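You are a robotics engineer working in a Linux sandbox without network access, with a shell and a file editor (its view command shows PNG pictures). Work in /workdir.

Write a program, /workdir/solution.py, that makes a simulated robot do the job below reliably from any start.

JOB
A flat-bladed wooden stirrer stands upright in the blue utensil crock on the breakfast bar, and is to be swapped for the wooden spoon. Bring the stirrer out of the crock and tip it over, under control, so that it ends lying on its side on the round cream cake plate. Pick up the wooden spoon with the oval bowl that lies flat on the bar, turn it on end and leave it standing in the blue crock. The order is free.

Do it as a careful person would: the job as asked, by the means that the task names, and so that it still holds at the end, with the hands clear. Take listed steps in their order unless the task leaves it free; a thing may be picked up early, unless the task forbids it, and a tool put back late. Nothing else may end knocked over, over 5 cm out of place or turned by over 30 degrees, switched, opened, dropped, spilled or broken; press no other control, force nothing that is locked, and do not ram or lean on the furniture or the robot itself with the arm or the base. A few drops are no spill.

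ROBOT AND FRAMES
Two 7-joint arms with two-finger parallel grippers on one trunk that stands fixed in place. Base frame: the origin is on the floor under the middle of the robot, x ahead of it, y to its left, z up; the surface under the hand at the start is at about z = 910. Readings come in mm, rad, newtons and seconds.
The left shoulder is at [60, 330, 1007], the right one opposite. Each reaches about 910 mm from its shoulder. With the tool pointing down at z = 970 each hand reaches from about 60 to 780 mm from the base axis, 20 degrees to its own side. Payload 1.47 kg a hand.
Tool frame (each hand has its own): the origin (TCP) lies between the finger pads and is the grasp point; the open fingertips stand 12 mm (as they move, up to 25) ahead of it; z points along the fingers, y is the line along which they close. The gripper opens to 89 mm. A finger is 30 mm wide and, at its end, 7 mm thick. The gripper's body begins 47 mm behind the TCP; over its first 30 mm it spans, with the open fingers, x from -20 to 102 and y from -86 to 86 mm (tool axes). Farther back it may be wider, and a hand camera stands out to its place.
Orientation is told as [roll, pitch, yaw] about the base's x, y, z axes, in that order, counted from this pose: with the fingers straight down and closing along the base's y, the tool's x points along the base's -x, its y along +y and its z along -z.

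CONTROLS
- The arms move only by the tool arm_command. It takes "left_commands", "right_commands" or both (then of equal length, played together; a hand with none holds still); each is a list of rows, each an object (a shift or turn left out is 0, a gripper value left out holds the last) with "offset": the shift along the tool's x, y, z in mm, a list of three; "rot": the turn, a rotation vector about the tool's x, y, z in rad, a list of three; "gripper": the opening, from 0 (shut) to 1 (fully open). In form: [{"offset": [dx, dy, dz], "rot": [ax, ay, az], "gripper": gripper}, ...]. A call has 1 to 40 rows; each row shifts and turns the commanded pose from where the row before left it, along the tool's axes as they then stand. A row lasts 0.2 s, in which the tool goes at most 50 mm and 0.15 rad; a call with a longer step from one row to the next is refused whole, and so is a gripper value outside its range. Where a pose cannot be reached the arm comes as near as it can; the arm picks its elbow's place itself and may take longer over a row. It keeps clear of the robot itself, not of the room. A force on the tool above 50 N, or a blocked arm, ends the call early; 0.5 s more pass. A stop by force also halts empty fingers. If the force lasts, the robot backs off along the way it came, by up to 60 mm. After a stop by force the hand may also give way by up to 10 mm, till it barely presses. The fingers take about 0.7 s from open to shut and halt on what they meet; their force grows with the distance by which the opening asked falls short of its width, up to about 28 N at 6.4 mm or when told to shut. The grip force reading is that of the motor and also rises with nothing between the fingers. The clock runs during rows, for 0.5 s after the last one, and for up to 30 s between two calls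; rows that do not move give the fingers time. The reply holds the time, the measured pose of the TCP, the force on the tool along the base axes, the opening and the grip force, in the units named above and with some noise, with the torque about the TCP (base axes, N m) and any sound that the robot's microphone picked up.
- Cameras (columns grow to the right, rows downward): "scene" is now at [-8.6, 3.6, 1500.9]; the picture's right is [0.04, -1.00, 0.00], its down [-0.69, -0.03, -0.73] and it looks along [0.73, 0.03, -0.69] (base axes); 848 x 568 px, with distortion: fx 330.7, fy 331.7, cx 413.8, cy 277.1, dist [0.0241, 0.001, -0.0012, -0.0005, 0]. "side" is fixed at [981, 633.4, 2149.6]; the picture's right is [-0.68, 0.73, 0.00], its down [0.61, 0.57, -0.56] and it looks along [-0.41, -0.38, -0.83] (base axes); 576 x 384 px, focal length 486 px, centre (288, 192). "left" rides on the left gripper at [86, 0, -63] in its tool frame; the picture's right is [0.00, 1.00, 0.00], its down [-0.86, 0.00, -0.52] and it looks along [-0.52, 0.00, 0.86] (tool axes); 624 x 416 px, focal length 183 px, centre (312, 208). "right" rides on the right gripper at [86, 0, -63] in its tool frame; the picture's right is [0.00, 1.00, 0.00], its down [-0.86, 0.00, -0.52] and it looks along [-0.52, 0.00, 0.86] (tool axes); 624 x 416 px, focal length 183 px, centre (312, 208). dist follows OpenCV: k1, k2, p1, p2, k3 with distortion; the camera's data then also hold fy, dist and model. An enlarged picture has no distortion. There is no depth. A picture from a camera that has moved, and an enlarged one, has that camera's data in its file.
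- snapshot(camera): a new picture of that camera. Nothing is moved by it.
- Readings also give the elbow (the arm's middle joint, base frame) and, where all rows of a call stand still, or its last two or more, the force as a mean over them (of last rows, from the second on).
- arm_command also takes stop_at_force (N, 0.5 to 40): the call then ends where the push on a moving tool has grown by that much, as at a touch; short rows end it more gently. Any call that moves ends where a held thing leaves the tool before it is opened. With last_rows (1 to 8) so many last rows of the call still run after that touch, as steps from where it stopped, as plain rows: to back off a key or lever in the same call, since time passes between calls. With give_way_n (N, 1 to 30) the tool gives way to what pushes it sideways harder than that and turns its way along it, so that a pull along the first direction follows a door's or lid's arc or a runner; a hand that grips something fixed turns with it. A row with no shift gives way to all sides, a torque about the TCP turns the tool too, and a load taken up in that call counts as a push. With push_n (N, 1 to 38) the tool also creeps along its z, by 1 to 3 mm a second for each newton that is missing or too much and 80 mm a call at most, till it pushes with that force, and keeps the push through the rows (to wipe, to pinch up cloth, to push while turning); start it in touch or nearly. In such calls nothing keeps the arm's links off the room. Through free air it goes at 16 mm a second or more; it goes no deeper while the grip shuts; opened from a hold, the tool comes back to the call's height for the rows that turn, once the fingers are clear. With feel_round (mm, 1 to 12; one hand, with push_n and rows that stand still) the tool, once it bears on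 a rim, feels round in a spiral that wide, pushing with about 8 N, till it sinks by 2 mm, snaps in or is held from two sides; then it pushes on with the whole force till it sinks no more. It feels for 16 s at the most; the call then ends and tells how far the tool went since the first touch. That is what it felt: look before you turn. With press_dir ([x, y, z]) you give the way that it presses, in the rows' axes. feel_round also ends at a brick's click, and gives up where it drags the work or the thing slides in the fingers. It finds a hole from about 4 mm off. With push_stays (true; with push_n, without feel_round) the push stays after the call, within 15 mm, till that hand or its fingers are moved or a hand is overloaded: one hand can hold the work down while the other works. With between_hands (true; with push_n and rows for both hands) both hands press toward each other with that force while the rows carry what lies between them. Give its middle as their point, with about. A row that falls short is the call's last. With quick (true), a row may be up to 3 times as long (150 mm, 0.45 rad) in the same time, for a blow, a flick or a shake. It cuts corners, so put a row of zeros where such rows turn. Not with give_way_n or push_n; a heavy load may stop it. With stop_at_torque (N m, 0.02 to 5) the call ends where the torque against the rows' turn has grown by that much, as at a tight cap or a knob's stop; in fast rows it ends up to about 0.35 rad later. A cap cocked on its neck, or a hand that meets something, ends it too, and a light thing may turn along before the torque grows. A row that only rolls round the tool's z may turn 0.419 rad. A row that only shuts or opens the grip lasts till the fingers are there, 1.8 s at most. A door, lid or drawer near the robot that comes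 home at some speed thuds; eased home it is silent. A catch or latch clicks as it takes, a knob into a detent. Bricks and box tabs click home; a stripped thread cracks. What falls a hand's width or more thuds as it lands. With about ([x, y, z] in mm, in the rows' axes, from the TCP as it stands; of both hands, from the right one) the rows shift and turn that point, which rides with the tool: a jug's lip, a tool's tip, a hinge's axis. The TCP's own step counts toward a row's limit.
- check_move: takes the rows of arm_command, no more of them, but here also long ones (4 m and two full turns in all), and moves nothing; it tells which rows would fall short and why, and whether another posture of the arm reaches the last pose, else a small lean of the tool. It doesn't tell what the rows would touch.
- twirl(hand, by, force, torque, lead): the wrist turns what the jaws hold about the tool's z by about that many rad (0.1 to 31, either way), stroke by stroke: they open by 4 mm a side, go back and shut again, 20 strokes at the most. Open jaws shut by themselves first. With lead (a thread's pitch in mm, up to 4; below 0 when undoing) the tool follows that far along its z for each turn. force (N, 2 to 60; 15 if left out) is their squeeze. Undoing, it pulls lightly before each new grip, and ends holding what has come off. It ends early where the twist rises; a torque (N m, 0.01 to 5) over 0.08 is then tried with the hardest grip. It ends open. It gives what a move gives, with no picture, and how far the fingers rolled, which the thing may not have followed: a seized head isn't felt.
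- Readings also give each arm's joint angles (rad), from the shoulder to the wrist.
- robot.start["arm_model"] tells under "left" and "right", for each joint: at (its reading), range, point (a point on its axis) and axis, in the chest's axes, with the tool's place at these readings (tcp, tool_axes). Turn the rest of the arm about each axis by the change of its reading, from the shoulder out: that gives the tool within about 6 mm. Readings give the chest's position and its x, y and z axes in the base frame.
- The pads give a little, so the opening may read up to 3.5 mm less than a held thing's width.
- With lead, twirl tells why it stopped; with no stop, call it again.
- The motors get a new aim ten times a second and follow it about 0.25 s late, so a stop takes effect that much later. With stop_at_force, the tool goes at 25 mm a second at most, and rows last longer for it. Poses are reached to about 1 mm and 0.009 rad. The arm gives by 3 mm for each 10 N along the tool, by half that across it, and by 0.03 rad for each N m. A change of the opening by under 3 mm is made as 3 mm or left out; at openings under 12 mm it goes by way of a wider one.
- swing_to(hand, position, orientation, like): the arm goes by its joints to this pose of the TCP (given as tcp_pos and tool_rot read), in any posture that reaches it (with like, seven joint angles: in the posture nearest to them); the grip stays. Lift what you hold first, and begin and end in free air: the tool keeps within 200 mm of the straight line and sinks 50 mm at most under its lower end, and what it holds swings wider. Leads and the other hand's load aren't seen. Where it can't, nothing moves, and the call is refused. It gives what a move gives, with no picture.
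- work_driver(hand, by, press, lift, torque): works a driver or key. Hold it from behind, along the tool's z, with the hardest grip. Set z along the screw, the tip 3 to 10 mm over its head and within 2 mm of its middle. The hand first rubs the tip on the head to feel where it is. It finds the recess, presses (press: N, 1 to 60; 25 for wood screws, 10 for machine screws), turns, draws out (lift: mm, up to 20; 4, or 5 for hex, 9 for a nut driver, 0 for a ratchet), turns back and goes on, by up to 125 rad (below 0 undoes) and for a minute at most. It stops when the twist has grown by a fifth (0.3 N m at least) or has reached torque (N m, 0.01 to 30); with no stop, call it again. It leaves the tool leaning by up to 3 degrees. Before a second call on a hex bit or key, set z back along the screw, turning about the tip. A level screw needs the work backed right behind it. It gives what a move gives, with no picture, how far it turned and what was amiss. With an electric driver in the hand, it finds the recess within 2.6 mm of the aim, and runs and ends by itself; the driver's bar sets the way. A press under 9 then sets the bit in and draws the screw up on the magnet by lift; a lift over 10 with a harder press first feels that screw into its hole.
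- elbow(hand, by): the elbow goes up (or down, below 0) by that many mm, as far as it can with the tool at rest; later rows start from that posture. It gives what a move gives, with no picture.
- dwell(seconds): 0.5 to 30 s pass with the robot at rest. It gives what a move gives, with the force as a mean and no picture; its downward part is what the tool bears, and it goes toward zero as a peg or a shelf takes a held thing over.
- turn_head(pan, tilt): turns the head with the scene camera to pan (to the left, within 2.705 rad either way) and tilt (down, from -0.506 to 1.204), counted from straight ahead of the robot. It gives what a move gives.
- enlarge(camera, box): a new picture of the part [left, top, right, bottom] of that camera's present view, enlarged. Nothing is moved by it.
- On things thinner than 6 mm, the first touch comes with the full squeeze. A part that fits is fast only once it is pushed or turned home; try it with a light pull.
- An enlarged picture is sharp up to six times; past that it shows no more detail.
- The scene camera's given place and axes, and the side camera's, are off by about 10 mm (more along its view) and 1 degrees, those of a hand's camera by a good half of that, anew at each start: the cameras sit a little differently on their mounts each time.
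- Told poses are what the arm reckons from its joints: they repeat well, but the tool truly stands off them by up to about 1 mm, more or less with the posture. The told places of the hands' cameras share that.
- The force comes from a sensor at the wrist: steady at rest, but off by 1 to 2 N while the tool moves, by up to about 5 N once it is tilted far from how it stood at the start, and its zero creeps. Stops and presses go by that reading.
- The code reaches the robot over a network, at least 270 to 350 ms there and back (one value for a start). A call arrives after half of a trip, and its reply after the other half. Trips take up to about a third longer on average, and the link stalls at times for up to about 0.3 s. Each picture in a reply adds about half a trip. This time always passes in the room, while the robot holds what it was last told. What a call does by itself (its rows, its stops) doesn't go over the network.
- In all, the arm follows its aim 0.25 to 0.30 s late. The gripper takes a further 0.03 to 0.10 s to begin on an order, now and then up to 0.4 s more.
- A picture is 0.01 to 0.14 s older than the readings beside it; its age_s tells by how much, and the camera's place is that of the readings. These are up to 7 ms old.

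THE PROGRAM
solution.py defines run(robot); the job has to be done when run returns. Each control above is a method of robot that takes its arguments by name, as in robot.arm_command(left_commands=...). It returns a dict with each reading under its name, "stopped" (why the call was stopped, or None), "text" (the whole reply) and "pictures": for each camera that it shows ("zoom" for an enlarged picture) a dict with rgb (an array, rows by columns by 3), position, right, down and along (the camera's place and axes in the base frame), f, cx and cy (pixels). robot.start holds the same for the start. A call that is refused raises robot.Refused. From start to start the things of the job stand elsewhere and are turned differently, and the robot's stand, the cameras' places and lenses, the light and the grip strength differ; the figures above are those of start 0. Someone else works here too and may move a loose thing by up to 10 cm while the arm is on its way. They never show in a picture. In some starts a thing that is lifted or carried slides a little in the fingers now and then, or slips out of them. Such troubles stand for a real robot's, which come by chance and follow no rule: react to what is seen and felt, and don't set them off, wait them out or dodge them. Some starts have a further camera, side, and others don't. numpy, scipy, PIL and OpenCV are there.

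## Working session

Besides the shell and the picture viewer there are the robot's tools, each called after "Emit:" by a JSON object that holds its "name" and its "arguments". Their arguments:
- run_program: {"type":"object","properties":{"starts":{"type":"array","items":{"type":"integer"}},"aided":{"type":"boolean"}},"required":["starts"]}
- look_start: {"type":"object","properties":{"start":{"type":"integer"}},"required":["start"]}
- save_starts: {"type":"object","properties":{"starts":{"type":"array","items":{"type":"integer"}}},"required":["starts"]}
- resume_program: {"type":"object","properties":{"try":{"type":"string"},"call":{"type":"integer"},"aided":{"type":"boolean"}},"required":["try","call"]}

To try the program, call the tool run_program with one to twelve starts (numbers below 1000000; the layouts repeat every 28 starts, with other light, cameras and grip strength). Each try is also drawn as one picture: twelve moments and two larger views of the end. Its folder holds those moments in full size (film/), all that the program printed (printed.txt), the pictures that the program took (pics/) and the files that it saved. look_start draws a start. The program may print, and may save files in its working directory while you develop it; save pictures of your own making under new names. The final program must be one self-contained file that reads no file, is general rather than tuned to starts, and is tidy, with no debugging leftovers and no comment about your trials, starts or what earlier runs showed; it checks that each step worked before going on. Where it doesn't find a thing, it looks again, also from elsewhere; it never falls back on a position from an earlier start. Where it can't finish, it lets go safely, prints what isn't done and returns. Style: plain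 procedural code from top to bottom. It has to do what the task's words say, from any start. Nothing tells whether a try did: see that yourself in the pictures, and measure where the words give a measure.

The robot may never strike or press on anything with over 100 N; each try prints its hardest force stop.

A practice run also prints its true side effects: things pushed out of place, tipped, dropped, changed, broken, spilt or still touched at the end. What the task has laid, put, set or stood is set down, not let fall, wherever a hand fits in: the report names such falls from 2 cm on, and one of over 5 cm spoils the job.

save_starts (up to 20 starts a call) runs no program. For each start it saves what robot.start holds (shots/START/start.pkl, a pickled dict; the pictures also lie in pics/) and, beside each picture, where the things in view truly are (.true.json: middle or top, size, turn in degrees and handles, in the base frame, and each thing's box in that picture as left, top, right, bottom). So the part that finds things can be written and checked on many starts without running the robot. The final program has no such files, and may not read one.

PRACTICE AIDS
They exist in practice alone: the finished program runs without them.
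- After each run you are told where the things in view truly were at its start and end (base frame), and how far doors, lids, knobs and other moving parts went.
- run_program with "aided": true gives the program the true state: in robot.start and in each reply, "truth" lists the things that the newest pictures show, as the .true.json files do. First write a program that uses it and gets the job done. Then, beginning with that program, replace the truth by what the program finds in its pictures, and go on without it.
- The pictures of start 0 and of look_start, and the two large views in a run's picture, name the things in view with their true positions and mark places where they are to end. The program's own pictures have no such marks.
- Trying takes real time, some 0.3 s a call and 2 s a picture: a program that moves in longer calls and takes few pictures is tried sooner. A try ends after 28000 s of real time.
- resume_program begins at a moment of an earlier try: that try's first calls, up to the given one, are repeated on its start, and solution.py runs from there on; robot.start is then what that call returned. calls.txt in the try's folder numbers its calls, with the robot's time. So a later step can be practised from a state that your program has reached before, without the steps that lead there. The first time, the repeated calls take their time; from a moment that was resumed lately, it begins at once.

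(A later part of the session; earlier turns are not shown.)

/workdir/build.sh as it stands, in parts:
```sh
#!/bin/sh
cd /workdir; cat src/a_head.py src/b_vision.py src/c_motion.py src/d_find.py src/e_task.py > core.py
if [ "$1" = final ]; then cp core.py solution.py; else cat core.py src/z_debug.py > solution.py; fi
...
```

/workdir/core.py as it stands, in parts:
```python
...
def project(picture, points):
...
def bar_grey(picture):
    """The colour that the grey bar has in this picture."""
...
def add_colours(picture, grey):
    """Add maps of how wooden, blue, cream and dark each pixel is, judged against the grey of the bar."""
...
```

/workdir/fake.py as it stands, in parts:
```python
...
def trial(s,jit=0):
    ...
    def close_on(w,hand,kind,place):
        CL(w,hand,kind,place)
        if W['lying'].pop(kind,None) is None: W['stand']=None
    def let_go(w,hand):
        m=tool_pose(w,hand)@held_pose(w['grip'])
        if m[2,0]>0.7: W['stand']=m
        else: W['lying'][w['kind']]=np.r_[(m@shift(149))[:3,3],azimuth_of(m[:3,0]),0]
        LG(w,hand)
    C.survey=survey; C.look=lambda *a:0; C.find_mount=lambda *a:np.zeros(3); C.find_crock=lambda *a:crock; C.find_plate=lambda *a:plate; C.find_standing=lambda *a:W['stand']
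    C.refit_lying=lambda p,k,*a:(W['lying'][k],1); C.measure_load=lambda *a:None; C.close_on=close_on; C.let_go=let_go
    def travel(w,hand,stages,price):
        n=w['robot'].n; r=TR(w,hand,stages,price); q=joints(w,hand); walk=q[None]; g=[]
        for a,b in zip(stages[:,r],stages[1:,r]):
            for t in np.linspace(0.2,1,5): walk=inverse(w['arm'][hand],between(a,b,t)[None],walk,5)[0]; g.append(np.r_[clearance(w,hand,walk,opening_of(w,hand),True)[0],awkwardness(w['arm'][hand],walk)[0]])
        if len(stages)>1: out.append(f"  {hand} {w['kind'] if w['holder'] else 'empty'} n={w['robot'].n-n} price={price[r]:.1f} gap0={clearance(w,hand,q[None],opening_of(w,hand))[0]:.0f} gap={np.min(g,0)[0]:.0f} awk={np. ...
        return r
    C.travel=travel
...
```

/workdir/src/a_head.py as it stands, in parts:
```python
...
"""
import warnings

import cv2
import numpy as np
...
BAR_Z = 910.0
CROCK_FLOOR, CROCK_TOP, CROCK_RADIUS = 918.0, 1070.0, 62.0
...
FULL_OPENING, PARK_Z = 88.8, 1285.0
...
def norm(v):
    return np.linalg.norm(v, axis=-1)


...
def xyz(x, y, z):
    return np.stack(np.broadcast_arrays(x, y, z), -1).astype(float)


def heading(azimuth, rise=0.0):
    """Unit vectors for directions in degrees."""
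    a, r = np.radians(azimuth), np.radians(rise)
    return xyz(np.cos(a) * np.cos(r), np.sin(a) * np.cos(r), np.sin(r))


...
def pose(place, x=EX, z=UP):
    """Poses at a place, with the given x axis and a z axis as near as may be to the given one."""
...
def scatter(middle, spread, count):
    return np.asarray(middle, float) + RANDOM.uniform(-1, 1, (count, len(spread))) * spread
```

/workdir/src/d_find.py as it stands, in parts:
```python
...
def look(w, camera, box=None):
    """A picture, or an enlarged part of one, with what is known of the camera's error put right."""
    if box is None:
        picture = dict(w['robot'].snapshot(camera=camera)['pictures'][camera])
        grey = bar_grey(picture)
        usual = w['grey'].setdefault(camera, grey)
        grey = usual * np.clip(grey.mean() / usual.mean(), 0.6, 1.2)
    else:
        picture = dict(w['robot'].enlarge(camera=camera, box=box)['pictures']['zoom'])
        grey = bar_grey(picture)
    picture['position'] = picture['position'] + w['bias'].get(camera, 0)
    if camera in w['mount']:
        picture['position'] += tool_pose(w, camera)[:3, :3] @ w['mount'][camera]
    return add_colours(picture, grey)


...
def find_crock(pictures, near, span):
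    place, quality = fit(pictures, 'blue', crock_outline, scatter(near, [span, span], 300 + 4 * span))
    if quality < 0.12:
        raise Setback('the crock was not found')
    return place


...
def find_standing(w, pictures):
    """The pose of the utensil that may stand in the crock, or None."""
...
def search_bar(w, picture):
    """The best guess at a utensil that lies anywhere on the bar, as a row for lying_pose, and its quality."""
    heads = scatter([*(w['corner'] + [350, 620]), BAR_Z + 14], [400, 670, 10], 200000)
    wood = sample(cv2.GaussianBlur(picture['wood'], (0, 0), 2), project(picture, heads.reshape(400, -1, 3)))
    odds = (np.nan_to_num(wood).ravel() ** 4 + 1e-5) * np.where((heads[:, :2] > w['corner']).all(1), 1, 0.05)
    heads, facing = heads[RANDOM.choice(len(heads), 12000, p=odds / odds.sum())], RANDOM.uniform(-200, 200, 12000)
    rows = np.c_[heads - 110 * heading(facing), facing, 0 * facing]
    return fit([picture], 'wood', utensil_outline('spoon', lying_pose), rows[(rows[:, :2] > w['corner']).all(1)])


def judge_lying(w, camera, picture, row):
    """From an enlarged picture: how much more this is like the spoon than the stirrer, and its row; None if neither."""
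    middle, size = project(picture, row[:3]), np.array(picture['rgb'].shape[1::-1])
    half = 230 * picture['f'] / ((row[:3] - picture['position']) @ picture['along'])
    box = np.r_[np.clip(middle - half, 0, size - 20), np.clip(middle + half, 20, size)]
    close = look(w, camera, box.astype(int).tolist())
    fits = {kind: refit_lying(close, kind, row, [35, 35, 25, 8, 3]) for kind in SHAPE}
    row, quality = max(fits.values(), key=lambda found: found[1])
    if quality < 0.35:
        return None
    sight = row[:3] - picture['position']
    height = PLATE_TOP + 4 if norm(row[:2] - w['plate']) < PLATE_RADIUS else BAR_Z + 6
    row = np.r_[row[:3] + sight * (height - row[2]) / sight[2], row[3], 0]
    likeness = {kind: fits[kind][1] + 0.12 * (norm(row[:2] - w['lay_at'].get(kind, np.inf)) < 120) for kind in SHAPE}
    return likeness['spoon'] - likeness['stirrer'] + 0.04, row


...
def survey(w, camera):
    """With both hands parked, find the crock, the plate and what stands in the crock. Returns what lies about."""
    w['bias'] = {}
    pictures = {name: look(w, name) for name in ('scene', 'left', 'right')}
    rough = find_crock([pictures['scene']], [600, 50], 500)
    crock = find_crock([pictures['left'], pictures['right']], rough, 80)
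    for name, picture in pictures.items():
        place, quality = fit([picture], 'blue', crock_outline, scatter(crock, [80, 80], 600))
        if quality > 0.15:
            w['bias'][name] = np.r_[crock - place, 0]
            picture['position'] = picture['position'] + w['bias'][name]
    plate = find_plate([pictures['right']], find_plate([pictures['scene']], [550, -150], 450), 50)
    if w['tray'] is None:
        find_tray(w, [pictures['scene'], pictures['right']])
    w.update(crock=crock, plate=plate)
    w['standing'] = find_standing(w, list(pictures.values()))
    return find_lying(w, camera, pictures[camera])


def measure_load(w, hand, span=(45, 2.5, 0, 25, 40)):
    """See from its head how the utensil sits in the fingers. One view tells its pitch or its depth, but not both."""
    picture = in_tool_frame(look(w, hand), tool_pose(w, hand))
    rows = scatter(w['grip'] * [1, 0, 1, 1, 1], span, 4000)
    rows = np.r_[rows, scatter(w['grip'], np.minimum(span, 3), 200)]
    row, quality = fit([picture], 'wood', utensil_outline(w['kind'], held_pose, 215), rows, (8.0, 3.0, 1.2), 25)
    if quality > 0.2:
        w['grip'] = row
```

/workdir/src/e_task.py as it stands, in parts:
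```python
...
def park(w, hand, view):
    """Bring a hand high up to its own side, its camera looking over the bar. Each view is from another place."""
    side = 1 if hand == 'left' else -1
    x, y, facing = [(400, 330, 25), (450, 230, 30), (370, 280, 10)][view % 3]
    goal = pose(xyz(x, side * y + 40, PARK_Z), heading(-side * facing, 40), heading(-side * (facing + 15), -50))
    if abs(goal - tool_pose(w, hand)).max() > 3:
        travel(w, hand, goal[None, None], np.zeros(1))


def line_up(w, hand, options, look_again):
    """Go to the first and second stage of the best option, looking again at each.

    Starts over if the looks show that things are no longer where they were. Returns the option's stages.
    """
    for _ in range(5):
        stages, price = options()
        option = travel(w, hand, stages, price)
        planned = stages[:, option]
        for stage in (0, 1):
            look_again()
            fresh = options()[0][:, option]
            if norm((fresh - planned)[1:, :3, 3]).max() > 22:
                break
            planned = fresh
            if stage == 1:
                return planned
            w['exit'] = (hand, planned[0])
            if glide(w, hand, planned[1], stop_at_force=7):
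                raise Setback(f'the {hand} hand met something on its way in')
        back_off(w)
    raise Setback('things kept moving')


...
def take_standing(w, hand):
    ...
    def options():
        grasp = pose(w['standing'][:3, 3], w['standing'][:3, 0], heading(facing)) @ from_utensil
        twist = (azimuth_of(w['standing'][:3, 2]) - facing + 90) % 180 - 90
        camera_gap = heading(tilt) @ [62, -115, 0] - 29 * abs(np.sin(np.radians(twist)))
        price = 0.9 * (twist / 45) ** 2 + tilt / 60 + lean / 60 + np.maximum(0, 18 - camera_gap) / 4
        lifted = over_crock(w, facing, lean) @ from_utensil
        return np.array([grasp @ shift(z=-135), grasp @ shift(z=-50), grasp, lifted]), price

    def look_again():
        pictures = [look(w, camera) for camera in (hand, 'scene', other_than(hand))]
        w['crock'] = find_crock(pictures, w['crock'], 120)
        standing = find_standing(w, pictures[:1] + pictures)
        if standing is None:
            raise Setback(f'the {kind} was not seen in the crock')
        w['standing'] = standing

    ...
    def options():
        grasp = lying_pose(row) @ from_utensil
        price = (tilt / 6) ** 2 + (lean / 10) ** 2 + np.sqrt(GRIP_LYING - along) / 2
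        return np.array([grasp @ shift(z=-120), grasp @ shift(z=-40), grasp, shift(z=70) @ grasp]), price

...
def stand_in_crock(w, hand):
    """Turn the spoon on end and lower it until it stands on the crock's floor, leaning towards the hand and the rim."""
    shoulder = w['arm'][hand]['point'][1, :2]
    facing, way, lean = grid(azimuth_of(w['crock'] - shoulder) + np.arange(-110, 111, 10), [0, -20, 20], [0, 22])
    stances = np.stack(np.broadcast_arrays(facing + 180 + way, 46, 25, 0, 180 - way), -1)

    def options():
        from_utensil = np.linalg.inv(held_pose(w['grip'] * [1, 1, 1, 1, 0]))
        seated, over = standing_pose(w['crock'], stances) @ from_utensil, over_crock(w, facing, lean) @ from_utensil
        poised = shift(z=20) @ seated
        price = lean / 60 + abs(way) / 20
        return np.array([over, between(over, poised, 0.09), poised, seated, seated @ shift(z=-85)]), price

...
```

View /workdir/v/a.png

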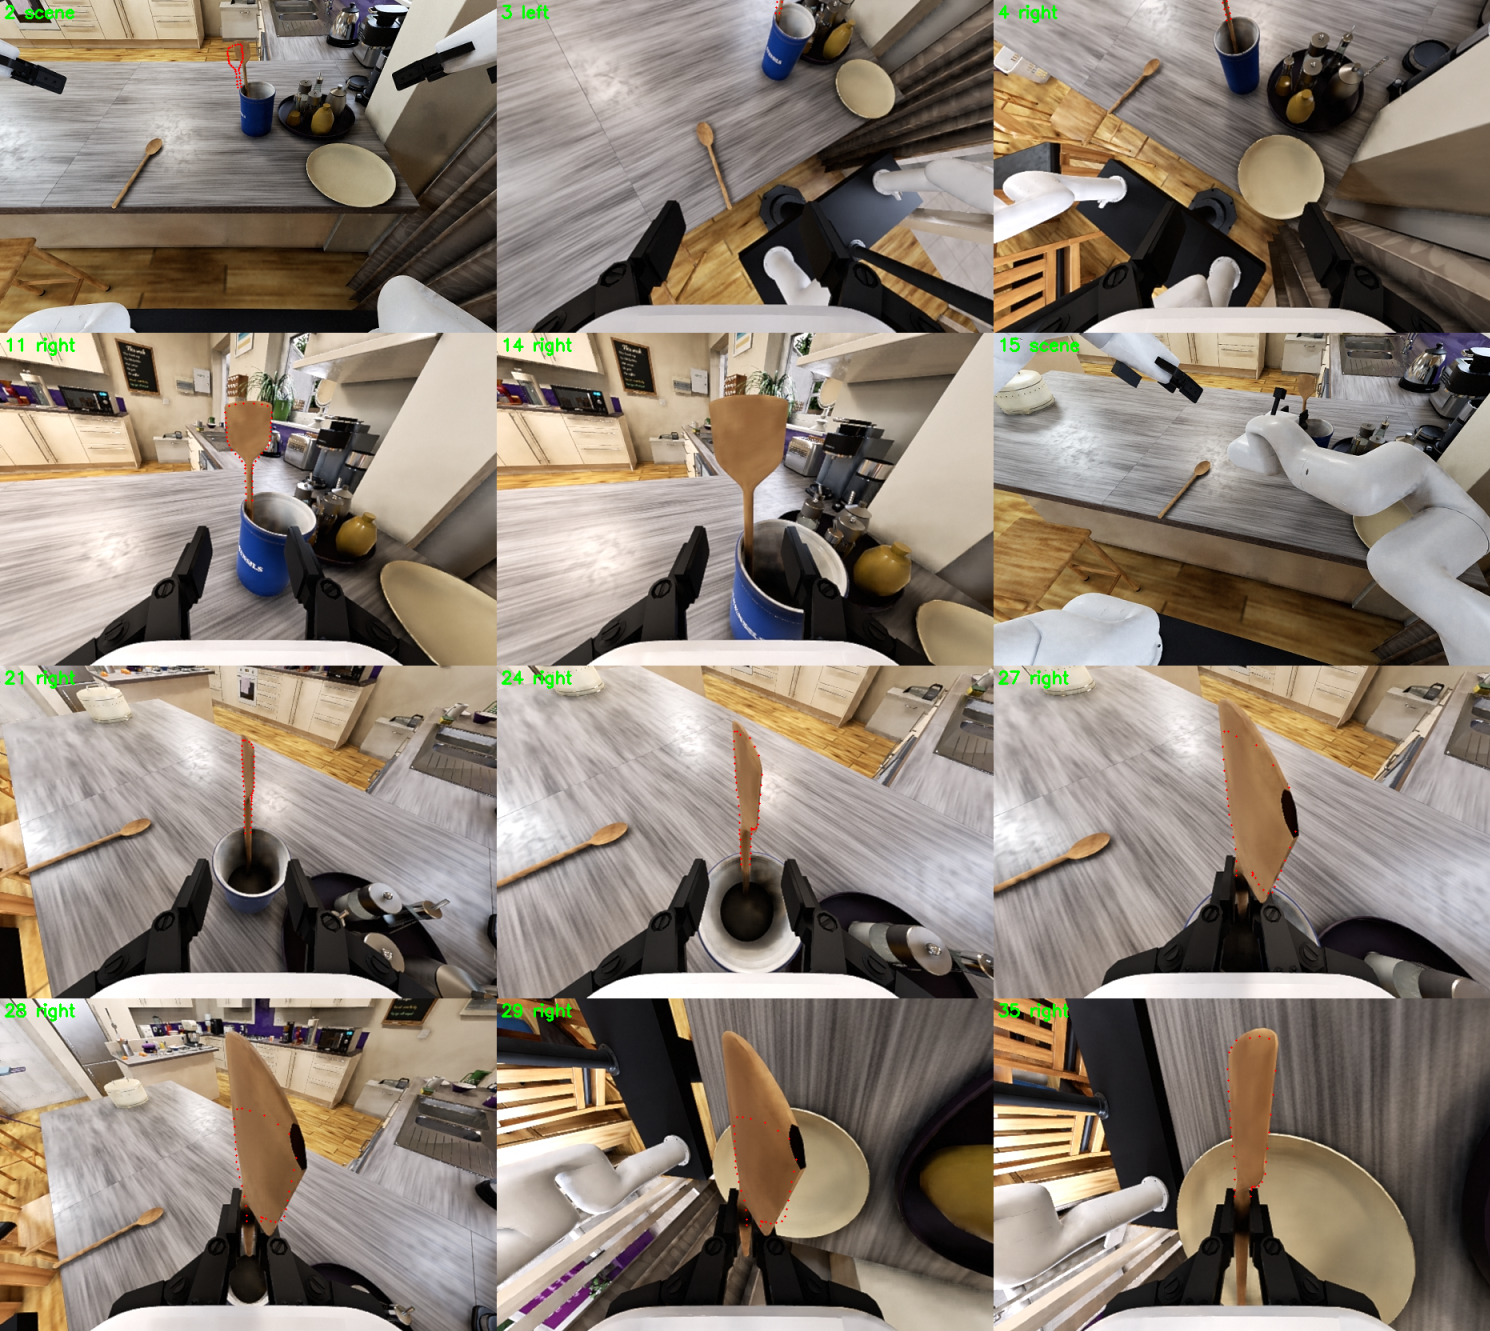

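```bash
cd /workdir && awk '/stand_in_crock/{f=1} f' runs/014_start21/printed.txt | grep -v 'route\|disc_outline\|^---\|lying {' | cut -c1-140 | awk '/take_standing/{exit} {print}' | grep -v 'TRUE.*\(grinder\|cruet\|pourer\|honey\|frother\)' | head -40; echo; awk '/stand_in_crock/{f=1} f' runs/014_start14/printed.txt | grep 'TRUE.*spoon\|TRUE.*crock\|NOTE\|glide\|fit wood' | cut -c1-140 | head -24; for d in runs/014*; do echo -n "${d:9} ";  grep -E 'fit wood utensil_outline \[[0-9]+,' $d/printed.txt | tail -1 | sed 's/.*\] \[/[/'; done
```

```text
>> stand_in_crock ('left',) {} 139.3
   fit wood utensil_outline [29] [191.7  -0.   17.2  -4.8   0.5] 0.78 0.1
      TRUE 83 wooden spoon [607.0, 300.0, 1096.0] 44.0 35 [1004.0, 1189.0]
      TRUE 84 wooden spoon [677.0, 141.0, 1264.0] 56.0 69 [1120.0, 1408.0]
      TRUE 85 wooden spoon [706.0, 121.0, 1266.0] 56.0 76 [1117.0, 1414.0]
   glide left [ 697.4  121.1 1311. ] goal [ 697.4  120.1 1309.6] False [1.1, 1.5, -1.5] 10.8 t 150.8
      TRUE 86 wooden spoon [731.0, 96.0, 1261.0] 54.0 83 [1111.0, 1412.0]
   glide left [ 718.3   90.9 1305.5] goal [ 718.7   91.  1306.3] False [1.5, 1.2, -1.4] 10.8 t 153.1
      TRUE 87 wooden spoon [752.0, 65.0, 1258.0] -22.0 90 [1109.0, 1408.0]
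   glide left [ 735.6   55.8 1300.2] goal [ 735.3   56.1 1300.3] False [1.4, 1.0, -1.2] 10.8 t 156.5
   travel left 96 price 0.0 [ 0.65  0.5   0.02  1.14 -1.7   1.18  1.69] tcp [ 735.   56. 1300.] z [0.87 0.48 0.08] 4.2 t 156.5
   fit wood utensil_outline [30] [191.   -0.1  17.2  -4.5  -2.5] 0.64 0.1
   fit blue crock_outline [31, 32] [750.6  64.7] 0.54 0.1
      TRUE 91 wooden spoon [748.0, 63.0, 1243.0] -24.0 90 [1094.0, 1393.0]
   glide left [ 731.8   54.1 1285.1] goal [ 731.7   54.1 1283.8] False [1.6, 1.3, -1.1] 10.8 t 159.8
   fit wood utensil_outline [33] [191.9   0.3  17.2  -4.3   1.1] 0.62 0.1
   fit blue crock_outline [34, 35] [750.2  64.4] 0.53 0.2
      TRUE 95 wooden spoon [713.0, 42.0, 1085.0] -148.0 98 [936.0, 1234.0]
   glide left [ 691.9   30.7 1124. ] goal [ 690.5   31.7 1124.5] False [1.8, 0.5, -1.3] 10.8 t 169.2
      TRUE 96 wooden spoon [712.0, 42.0, 1068.0] -151.0 97 [919.0, 1217.0]
   NOTE 96 stopped in row 18 (left hand): the force on the tool changed by as much as was asked; the commanded pose now lies on the row's li
   glide left [ 691.    31.1 1107.4] goal [ 690.5   31.7 1079.5] True [1.9, 0.5, 0.5] 10.8 t 173.7
   fit blue crock_outline [36, 37] [746.8  62.5] 0.2 0.2
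      TRUE 99 wooden spoon [708.0, 36.0, 1060.0] -159.0 109 [914.0, 1205.0]
      TRUE 101 wooden spoon [710.0, 39.0, 1055.0] -152.0 108 [911.0, 1200.0]
      TRUE 102 wooden spoon [719.0, 42.0, 1046.0] -154.0 112 [908.0, 1184.0]
   glide left [ 618.8   -9.5 1089.7] goal [ 618.5   -9.2 1089.1] False [1.9, 0.7, -0.6] 37.6 t 182.4
>> look_round (0,) {} 182.4
   travel left 0 price 0.0 [ 0.28 -0.73 -0.42  1.92  0.22  1.38 -0.6 ] tcp [ 400.  370. 1285.] z [ 0.5  -0.42 -0.76] 1.3 t 191.3
   fit blue crock_outline [38] [725.3  53.5] 0.59 0.1
   fit blue crock_outline [39, 40] [750.1  63.7] 0.49 0.2
   fit blue crock_outline [38] [725.2  53.5] 0.59 0.1
   fit blue crock_outline [39] [749.9  62.8] 0.53 0.1
   fit blue crock_outline [40] [754.7  70.1] 0.53 0.1
   fit wood utensil_outline [38, 39, 40] [-145.7   50.6  -46.    18.5   35.6] 0.66 0.6
   fit wood utensil_outline [38] [ 425.6 -266.2  934.    49.9    0. ] 0.45 0.4
   fit wood utensil_outline [41] [ 417.5 -267.2  940.    51.2    1.1] 0.59 0.1
   fit wood utensil_outline [41] [ 415.  -261.   945.1   48.9   -3. ] 0.41 0.1

   fit wood utensil_outline [45] [192.1   0.9  13.1  -0.5   4.6] 0.68 0.2
      TRUE 117 wooden spoon [634.0, 223.0, 1083.0] -32.0 34 [996.0, 1170.0]
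      TRUE 118 wooden spoon [677.0, 40.0, 1252.0] -32.0 74 [1105.0, 1400.0]
      TRUE 119 wooden spoon [745.0, -33.0, 1258.0] 113.0 92 [1109.0, 1408.0]
   fit wood utensil_outline [46] [193.1   1.1  13.1  -0.    9.1] 0.81 0.1
      TRUE 123 wooden spoon [743.0, -30.0, 1243.0] 114.0 92 [1093.0, 1392.0]
   glide left [ 735.7  -12.3 1286.9] goal [ 736.4  -11.3 1287.3] False [-2.9, -0.5, 0.0] 10.8 t 222.4
   fit wood utensil_outline [49] [192.3   1.1  13.1  -0.    8.5] 0.82 0.2
      TRUE 127 wooden spoon [728.0, 9.0, 1086.0] 112.0 99 [937.0, 1235.0]
   glide left [ 718.7   32.4 1127.3] goal [ 718.6   31.7 1126.7] False [-2.9, -0.6, 0.2] 10.8 t 232.2
      TRUE 128 wooden spoon [728.0, 8.0, 1067.0] 111.0 100 [919.0, 1216.0]
   NOTE 128 stopped in row 19 (left hand): the force on the tool changed by as much as was asked; the commanded pose now lies on the row's l
   glide left [ 719.    31.3 1108.2] goal [ 718.6   31.7 1081.7] True [-3.0, -0.5, 1.2] 10.8 t 236.9
      TRUE 131 wooden spoon [722.0, 13.0, 1060.0] 105.0 106 [913.0, 1208.0]
      TRUE 132 wooden spoon [720.0, 12.0, 1060.0] 106.0 105 [913.0, 1208.0]
   glide left [ 687.2  108.7 1096.3] goal [ 687.3  109.2 1096.1] False [-3.2, -0.3, 0.6] 38.5 t 246.7
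   fit wood utensil_outline [54, 55, 56] [112.   49.7 -13.6  -1.1  40. ] 0.62 0.6
   fit wood utensil_outline [54] [ 479.1 -319.1  934.    85.2    0. ] 0.51 0.4
   fit wood utensil_outline [57] [ 458.  -312.   957.2   87.1    2.8] 0.62 0.2
   fit wood utensil_outline [57] [ 458.  -310.2  956.8   88.3    2.9] 0.48 0.2
start10 [101.9  49.5  28.2   3.5   2.1] 0.47 0.6
start12 [-144.6   53.8   22.1    4.1  175.6] 0.69 0.7
start13 [66.9 55.  11.6  8.8 10.3] 0.58 0.4
start14 [112.   49.7 -13.6  -1.1  40. ] 0.62 0.6
start15 [90.5 53.3 36.3 -1.9  3.7] 0.5 0.4
start16 [-147.5   51.3   -7.    -3.4  185.9] 0.69 0.4
start17 [-149.7   52.6   13.2   -4.3    1.4] 0.71 0.5
start18 [73.3 52.9 27.8 -3.7 10.4] 0.72 0.4
start19 [101.6  47.9  -2.1  11.1   2. ] 0.5 0.4
start20 [67.9 52.8  0.5 -3.4 10.1] 0.55 0.4
start21 [106.3  48.8  28.2   3.1  -6.6] 0.3 0.4
start22 [-151.9   48.4    3.9    1.1  181.6] 0.77 0.4
```

```bash
cd /workdir && cat > ed.py <<'E'
def sub(f,a,b):
    f='/workdir/src/'+f; s=open(f).read(); assert s.count(a)==1,(f,a,s.count(a)); open(f,'w').write(s.replace(a,b))
E
python - <<'E'
from ed import sub
sub('d_find.py','''        grey = bar_grey(picture)
        usual = w['grey'].setdefault(camera, grey)
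        grey = usual * np.clip(grey.mean() / usual.mean(), 0.6, 1.2)
    else:
        picture = dict(w['robot'].enlarge(camera=camera, box=box)['pictures']['zoom'])
        grey = bar_grey(picture)
''','''    else:
        picture = dict(w['robot'].enlarge(camera=camera, box=box)['pictures']['zoom'])
''')
sub('d_find.py','''    return add_colours(picture, grey)
''','''    grey = bar_grey(picture)
    usual = w['grey'].setdefault(camera, grey)
    return add_colours(picture, usual * np.clip(grey.mean() / usual.mean(), 0.6, 1.2))


def look_closer(w, camera, picture, point, reach):
    """An enlarged picture of what lies within reach of a point, from the camera that took this picture."""
    middle, size = project(picture, point), np.array(picture['rgb'].shape[1::-1])
    half = max(20, reach * picture['f'] / ((point - picture['position']) @ picture['along']))
    return look(w, camera, np.r_[np.clip(middle - half, 0, size - 20), np.clip(middle + half, 20, size)].astype(int).tolist())
''')
sub('d_find.py','''    middle, size = project(picture, row[:3]), np.array(picture['rgb'].shape[1::-1])
    half = 230 * picture['f'] / ((row[:3] - picture['position']) @ picture['along'])
    box = np.r_[np.clip(middle - half, 0, size - 20), np.clip(middle + half, 20, size)]
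    close = look(w, camera, box.astype(int).tolist())
''','''    close = look_closer(w, camera, picture, row[:3], 230)
''')
sub('d_find.py','''    w['standing'] = find_standing(w, list(pictures.values()))
''','''    close = look_closer(w, 'scene', pictures['scene'], xyz(*crock, CROCK_TOP + 50), 260)
    w['standing'] = find_standing(w, [close, pictures['left'], pictures['right']])
''')
sub('d_find.py',"heads = scatter([*(w['corner'] + [350, 620]), BAR_Z + 14], [400, 670, 10], 200000)","heads = scatter([*(w['corner'] + [310, 620]), BAR_Z + 14], [360, 670, 10], 200000)")
sub('d_find.py',"    if quality > 0.2:\n        w['grip'] = row","    if quality > 0.3:\n        w['grip'] = row")
sub('e_task.py','''    x, y, facing = [(400, 330, 25), (450, 230, 30), (370, 280, 10)][view % 3]
    goal = pose(xyz(x, side * y + 40, PARK_Z), heading(-side * facing, 40), heading(-side * (facing + 15), -50))
''','''    x, y, facing, dip = [(400, 330, 25, 40), (450, 230, 30, 50), (370, 280, 10, 36)][view % 3]
    goal = pose(xyz(x, side * y + 40, PARK_Z), heading(-side * facing, 90 - dip), heading(-side * (facing + 15), -dip))
''')
sub('e_task.py','''            fresh = options()[0][:, option]
            if norm((fresh - planned)[1:, :3, 3]).max() > 22:
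                break
            planned = fresh
''','''            fresh, fresh_price = options()
            if norm((fresh[:, option] - planned)[1:, :3, 3]).max() > 22 or fresh_price[option] > price[option] + 0.8:
                break
            planned = fresh[:, option]
''')
sub('e_task.py','''        w['crock'] = find_crock(pictures, w['crock'], 120)
        standing''','''        with suppress(Setback):
            w['crock'] = find_crock(pictures, w['crock'], 120)
        standing''')
sub('a_head.py',"import warnings\n","import warnings\nfrom contextlib import suppress\n")
sub('e_task.py',"facing + 180 + way, 46, 25, 0, 180 - way","facing + 180 + way, 48, 30, 0, 180 - way")
E
./build.sh; sed -i 's/C.look=lambda \*a:0;/C.look=lambda *a:0; C.look_closer=lambda *a:0;/' fake.py
(OMP_NUM_THREADS=1 python fake.py 1 $(seq 0 27) > o1.txt 2>&1 &) ; OMP_NUM_THREADS=1 python fake.py 10 $(seq 0 27) > o2.txt 2>&1; sleep 20; grep -c Done o1.txt o2.txt; grep -h -B0 'Setback\|Not done\|Error' o1.txt o2.txt | cut -c1-200
```

```text
1055 solution.py
o1.txt:28
o2.txt:28
```

```bash
cd /workdir && ls && wc -l src/*.py solution.py && cat sm.sh build.sh
```

```text
__pycache__
ba.py
build.sh
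common.py
core.py
core_v1.py
ed.py
fake.py
fing.py
grid.py
mont.py
o1.txt
o2.txt
pics
prof.py
rect.py
runs
shots
skel.py
sm.sh
solution.py
src
src_v1
start0
summ.py
t1.py
t10.py
t11.py
t12.py
t13.py
t14.py
t15.py
t16.py
t17.py
t18.py
t19.py
t2.py
t20.py
t3.py
t4.py
t5.py
t6.py
t7.py
t8.py
t9.py
tv.py
v
x0.pkl
   130 src/a_head.py
   137 src/b_vision.py
   258 src/c_motion.py
   160 src/d_find.py
   326 src/e_task.py
    46 src/exp.py
    31 src/exp2.py
    26 src/exp3.py
    28 src/exp4.py
    37 src/exp5.py
    21 src/exphead.py
    48 src/kin0.py
    44 src/z_debug.py
  1055 solution.py
  2347 total
#!/bin/sh
for d in $(ls -d runs/$1_start* | sort -V); do echo "== $d"; grep -E 'Setback|Done|Not done|>> (take|lay|stand)' $d/printed.txt | cut -c1-110 | sed 's/array.*)) / /; s/{}//; s/>> //' | tr '\n' '|'; echo; grep -E 'TRUE.*spoon' $d/printed.txt | tail -2 | tr '\n' '|'; echo; done
#!/bin/sh
cd /workdir; cat src/a_head.py src/b_vision.py src/c_motion.py src/d_find.py src/e_task.py > core.py
if [ "$1" = final ]; then cp core.py solution.py; else cat core.py src/z_debug.py > solution.py; fi
python -m py_compile solution.py; wc -l solution.py
```

```bash
cd /workdir && cat src/a_head.py src/b_vision.py
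```

```text
"""Swap the wooden stirrer in the blue crock for the wooden spoon, and lay the stirrer on the cake plate.

Lengths are in mm. A pose is a 4 x 4 matrix. A utensil's own frame has its origin at the end of the
handle, x along the handle towards the head, y across the head and z through the head's face.
"""
import warnings
from contextlib import suppress

import cv2
import numpy as np
from scipy.spatial.transform import Rotation

BAR_Z = 910.0
CROCK_FLOOR, CROCK_TOP, CROCK_RADIUS = 918.0, 1070.0, 62.0
PLATE_TOP, PLATE_RADIUS = 929.0, 130.0
TRAY_RIM, TRAY_TOP, TRAY_RADIUS = 937.0, 1060.0, 151.0  # the tray of cruets and grinders
TRAY_FROM_CORNER = np.array([425.0, 215.0])             # from the bar's front right corner
CURTAIN_GAP, PILLAR_BACK = 70.0, 255.0                  # curtain beyond the bar's end, pillar behind its front edge
LENGTH, HANDLE_RADIUS = 298.0, 5.5
GRIP_STANDING, GRIP_LYING = 200.0, 192.0                # from the end of the handle
FULL_OPENING, PARK_Z = 88.8, 1285.0
SWING_STEP = np.array([0.5, 0.5, 0.6, 0.5, 0.9, 0.8, 1.1])
FORBIDDEN = 100.0

# Half width and half thickness at each distance from the end of the handle.
SHAPE = {
    'stirrer': np.array([[0, 2, 2], [3, 5.5, 5.5], [222, 5.5, 5.5], [232, 12.3, 4], [240, 19.8, 3], [248, 26.3, 2.5],
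                         [256, 28.7, 2], [293, 28.5, 2], [295.5, 23, 2], [297, 16, 2], [298, 6, 2]]),
    'spoon': np.array([[0, 2, 2], [3, 5.5, 5.5], [213, 5.5, 5.5], [220, 11.5, 5.5], [228, 17.5, 6], [236, 21, 7],
                       [244, 23, 8], [256, 23.8, 8], [268, 23.2, 8], [276, 21.5, 7], [284, 19, 6], [292, 14, 5],
                       [296, 9.5, 3], [298, 4, 2]]),
}

EX, EY, UP = np.eye(3)
TOOL_DOWN = np.diag([-1.0, 1.0, -1.0])
RANDOM = np.random.default_rng(1)


class Setback(Exception):
    """A step did not work out, and the scene has to be looked at afresh."""


class NoWay(Setback):
    """An arm has no clear way to where it is wanted."""


class Declined(Setback):
    """The robot refused a call, and nothing moved."""


# ---------------------------------------------------------------- geometry

def norm(v):
    return np.linalg.norm(v, axis=-1)


def unit(v):
    return v / (norm(v)[..., None] + 1e-9)


def xyz(x, y, z):
    return np.stack(np.broadcast_arrays(x, y, z), -1).astype(float)


def heading(azimuth, rise=0.0):
    """Unit vectors for directions in degrees."""
    a, r = np.radians(azimuth), np.radians(rise)
    return xyz(np.cos(a) * np.cos(r), np.sin(a) * np.cos(r), np.sin(r))


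def azimuth_of(v):
    return np.degrees(np.arctan2(v[..., 1], v[..., 0]))


def pose(place, x=EX, z=UP):
    """Poses at a place, with the given x axis and a z axis as near as may be to the given one."""
    place, x, z = np.broadcast_arrays(place, unit(x), z)
    y = unit(np.cross(z, x))
    m = np.zeros(place.shape[:-1] + (4, 4))
    m[..., :3, :] = np.stack([x, y, np.cross(x, y), place], -1)
    m[..., 3, 3] = 1
    return m


def shift(x=0.0, y=0.0, z=0.0):
    return pose(xyz(x, y, z))


def roll(degrees):
    a = np.radians(degrees)
    return pose(np.zeros(3), EX, xyz(0, -np.sin(a), np.cos(a)))


def pitch(degrees):
    return pose(np.zeros(3), heading(0, -degrees), heading(0, 90 - degrees))


def apply(poses, points):
    return points @ np.swapaxes(poses[..., :3, :3], -1, -2) + poses[..., None, :3, 3]


def between(a, b, share):
    """The poses that lie this share of the way from a to b."""
    turn = Rotation.from_matrix(np.swapaxes(a[..., :3, :3], -1, -2) @ b[..., :3, :3]).as_rotvec()
    m = a + (b - a) * share
    m[..., :3, :3] = a[..., :3, :3] @ Rotation.from_rotvec(turn * share).as_matrix()
    return m


def grid(*values):
    return [g.ravel().astype(float) for g in np.meshgrid(*values, indexing='ij')]


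def evolve(score, crowd, rounds, size=100):
    """Differential evolution. Returns the fittest rows, best first, and the best score."""
    value = score(crowd)
    for _ in range(rounds):
        order = np.argsort(-value)[:size]
        crowd, value = crowd[order], value[order]
        lead, a, b = RANDOM.integers(0, size // 5, size), RANDOM.permutation(size), RANDOM.permutation(size)
        trial = crowd + RANDOM.uniform(0.3, 0.9, (size, 1)) * (crowd[lead] - crowd + crowd[a] - crowd[b])
        tried = score(trial)
        better = tried > value
        crowd[better], value[better] = trial[better], tried[better]
    return crowd[np.argsort(-value)], value.max()


def scatter(middle, spread, count):
    return np.asarray(middle, float) + RANDOM.uniform(-1, 1, (count, len(spread))) * spread


# ---------------------------------------------------------------- seeing

def project(picture, points):
    d = (points - picture['position']) @ np.array([picture['right'], picture['down'], picture['along']]).T
    x, y = d[..., 0] / np.maximum(d[..., 2], 1), d[..., 1] / np.maximum(d[..., 2], 1)
    if 'dist' in picture:
        k1, k2, p1, p2, k3 = picture['dist']
        r = np.minimum(x * x + y * y, 4)
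        g = 1 + r * (k1 + r * (k2 + r * k3))
        x, y = x * g + 2 * p1 * x * y + p2 * (r + 2 * x * x), y * g + p1 * (r + 2 * y * y) + 2 * p2 * x * y
    return np.stack([picture['cx'] + picture['f'] * x, picture['cy'] + picture.get('fy', picture['f']) * y], -1)


def sample(field, pixels):
    """Values of an image at rows of pixel places; nan outside it."""
    return cv2.remap(field, np.clip(pixels, -9, 9999).astype(np.float32), None, cv2.INTER_LINEAR,
                     borderMode=cv2.BORDER_CONSTANT, borderValue=(np.nan,) * 4)


def bar_grey(picture):
    """The colour that the grey bar has in this picture."""
    rgb = picture['rgb'].astype(np.float32)
    x, y = np.meshgrid(np.arange(380, 950, 12), np.arange(-150, 650, 12))
    bar = sample(rgb, project(picture, xyz(x, y, BAR_Z))).reshape(-1, 3)
    bar = bar[np.isfinite(bar[:, 0])]
    bar = (bar if len(bar) > 100 else rgb.reshape(-1, 3)) + 1
    bar = bar[bar.mean(1) >= np.percentile(bar.mean(1), 30)]
    return np.median(bar / bar.mean(1, keepdims=True), 0) * np.median(bar.mean(1))


def add_colours(picture, grey):
    """Add maps of how wooden, blue, cream and dark each pixel is, judged against the grey of the bar."""
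    rgb = (picture['rgb'] / grey).astype(np.float32)
    red, green, blue = np.moveaxis(np.log(rgb + 0.2), -1, 0)
    redness, yellowness, warmth = red - green, green - blue, red - blue
    picture['light'] = np.log(rgb.mean(-1) + 0.1)
    picture['wood'] = np.tanh(np.maximum(0, np.minimum(redness, yellowness) - np.maximum(0, yellowness - 0.45)) / 0.2)
    picture['blue'] = np.clip(-warmth / 0.9, 0, 1)
    picture['cream'] = np.clip(warmth / 0.22, -0.5, 1) * 0.5 + np.clip(picture['light'], -0.5, 0.5)
    picture['dark'] = np.clip(-picture['light'] / 1.6, 0, 1)
    return picture


def contrast(picture, maps, edge, core, reach):
    """How much an outline stands out, by its colour and, where it has that colour, by any step in brightness.

    Each edge point comes with a core point inside the shape.
    """
    at = project(picture, edge)
    inward = project(picture, core) - at
    share = reach / (norm(inward)[..., None] + 1e-6)
    inside = sample(maps, at + inward * np.minimum(share, 1))
    step = inside - sample(maps, at - inward * share)
    return np.nan_to_num(step[..., 0] + inside[..., 0] * np.minimum(abs(step[..., 1]), 0.35)).mean(-1)


def fit(pictures, colour, outline, guesses, blurs=(3.0, 1.5, 0.7), rounds=18):
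    """The parameters, within the span of the guesses, whose outline stands out best, and how well it does."""
    low, high = guesses.min(0), guesses.max(0)
    shading = 0.7 if colour == 'wood' else 0.0
    for blur in blurs:
        maps = [cv2.GaussianBlur(np.dstack([p[colour], shading * p['light']]), (0, 0), blur) for p in pictures]

        def score(rows):
            steps = [contrast(p, m, *outline(rows, p['position']), 1 + 1.3 * blur) for p, m in zip(pictures, maps)]
            return np.mean(steps, 0) - ((rows < low) | (rows > high)).any(1)

        guesses, quality = evolve(score, guesses, rounds)
        best = guesses[0]
        guesses = np.r_[guesses, scatter(best, (high - low) / 60, 60)]
    return best, quality


def finger_outline(errors, eye):
    """Edges of the open fingers in the tool frame, as they look from a camera that is off by these errors."""
    edge = np.r_[np.linspace([-14, 45.3, -22], [-14, 45.3, 9], 8), np.linspace([-11, 45.3, 11.5], [11, 45.3, 11.5], 8),
                 np.linspace([15.5, 47, 11], [15.5, 51, 11], 4), np.linspace([15.5, 52, 9], [15.5, 53, -20], 10)]
    inward = np.repeat([[5, 0, 0], [0, 0, -5], [0, 0, -5], [0, -5, 0]], [8, 8, 4, 10], 0)
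    return [np.r_[p, p * [1, -1, 1]] - errors[:, None] for p in (edge, edge + inward)]


def crock_outline(places, eye):
    """The border of the crock's blue outer wall."""
    facing = azimuth_of(eye[:2] - places)[:, None]
    flank = np.degrees(np.arccos(np.minimum(59 / norm(eye[:2] - places), 1)))[:, None]
    arc, height = np.linspace(-0.8, 0.8, 9), np.linspace(925, 1055, 8)
    around = np.r_[arc, arc, np.ones(8), -np.ones(8)]
    z = np.r_[np.full(9, 1066), np.full(9, 912), height, height]
    middle = xyz(places[:, :1], places[:, 1:], 0)
    radius = np.interp(z, [912, 1066], [55, 61.5])[:, None]
    edge = middle + radius * heading(facing + flank * around) + z[:, None] * UP
    core = middle + radius * heading(facing + flank * around * (abs(around) < 1))
    return edge, core + np.where(abs(around) < 1, 990, z)[:, None] * UP


def disc_outline(z):
    """Outline of a level disc; rows of x, y and radius."""
    def outline(rows, eye):
        middle = xyz(rows[:, :1], rows[:, 1:2], z)
        return middle + rows[:, 2:, None] * heading(np.arange(0, 360, 7.5)), middle
    return outline


def utensil_outline(kind, place, start=0.0):
    """Outline of a utensil from this distance along its handle on; place turns rows of parameters into its poses."""
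    shape = SHAPE[kind]
    along = np.r_[0, 0.5, np.arange(5, 215, 12), np.arange(217, 294, 5.5), 295.5, 297, 298]
    along = along[along >= start]
    size = xyz(0, np.interp(along, shape[:, 0], shape[:, 1]), np.interp(along, shape[:, 0], shape[:, 2]))
    spine, core = along[:, None] * EX, np.clip(along, 12, 275)[:, None] * EX

    def outline(rows, eye):
        poses = place(rows)
        sight = np.einsum('nji,nj->ni', poses[:, :3, :3], eye - poses[:, :3, 3])
        flank = size * unit(size * np.cross(EX, sight)[:, None])
        return apply(poses, np.concatenate([spine + flank, spine - flank], 1)), apply(poses, np.r_[core, core])
    return outline


def lying_pose(rows):
    """Rows of: x, y and z of the middle, heading, slope."""
    return pose(rows[..., :3], heading(rows[..., 3], rows[..., 4])) @ shift(-LENGTH / 2)


def standing_pose(crock, rows):
    """Rows of: heading and radius of the spot where it passes the rim, the foot's offset that way and across, twist."""
    outward, across = heading(rows[..., 0]), heading(rows[..., 0] + 90)
    foot = xyz(*crock, CROCK_FLOOR) + rows[..., 2:3] * outward + rows[..., 3:4] * across
    rim = xyz(*crock, CROCK_TOP) + rows[..., 1:2] * outward
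    return pose(foot, rim - foot, heading(rows[..., 0] + rows[..., 4]))


def held_pose(rows):
    """Rows of: distance of the grip from the handle's end, y and z there in the tool frame, pitch, roll."""
    return shift(0, rows[..., 1], rows[..., 2]) @ pitch(rows[..., 3]) @ roll(rows[..., 4]) @ shift(-rows[..., 0])
```

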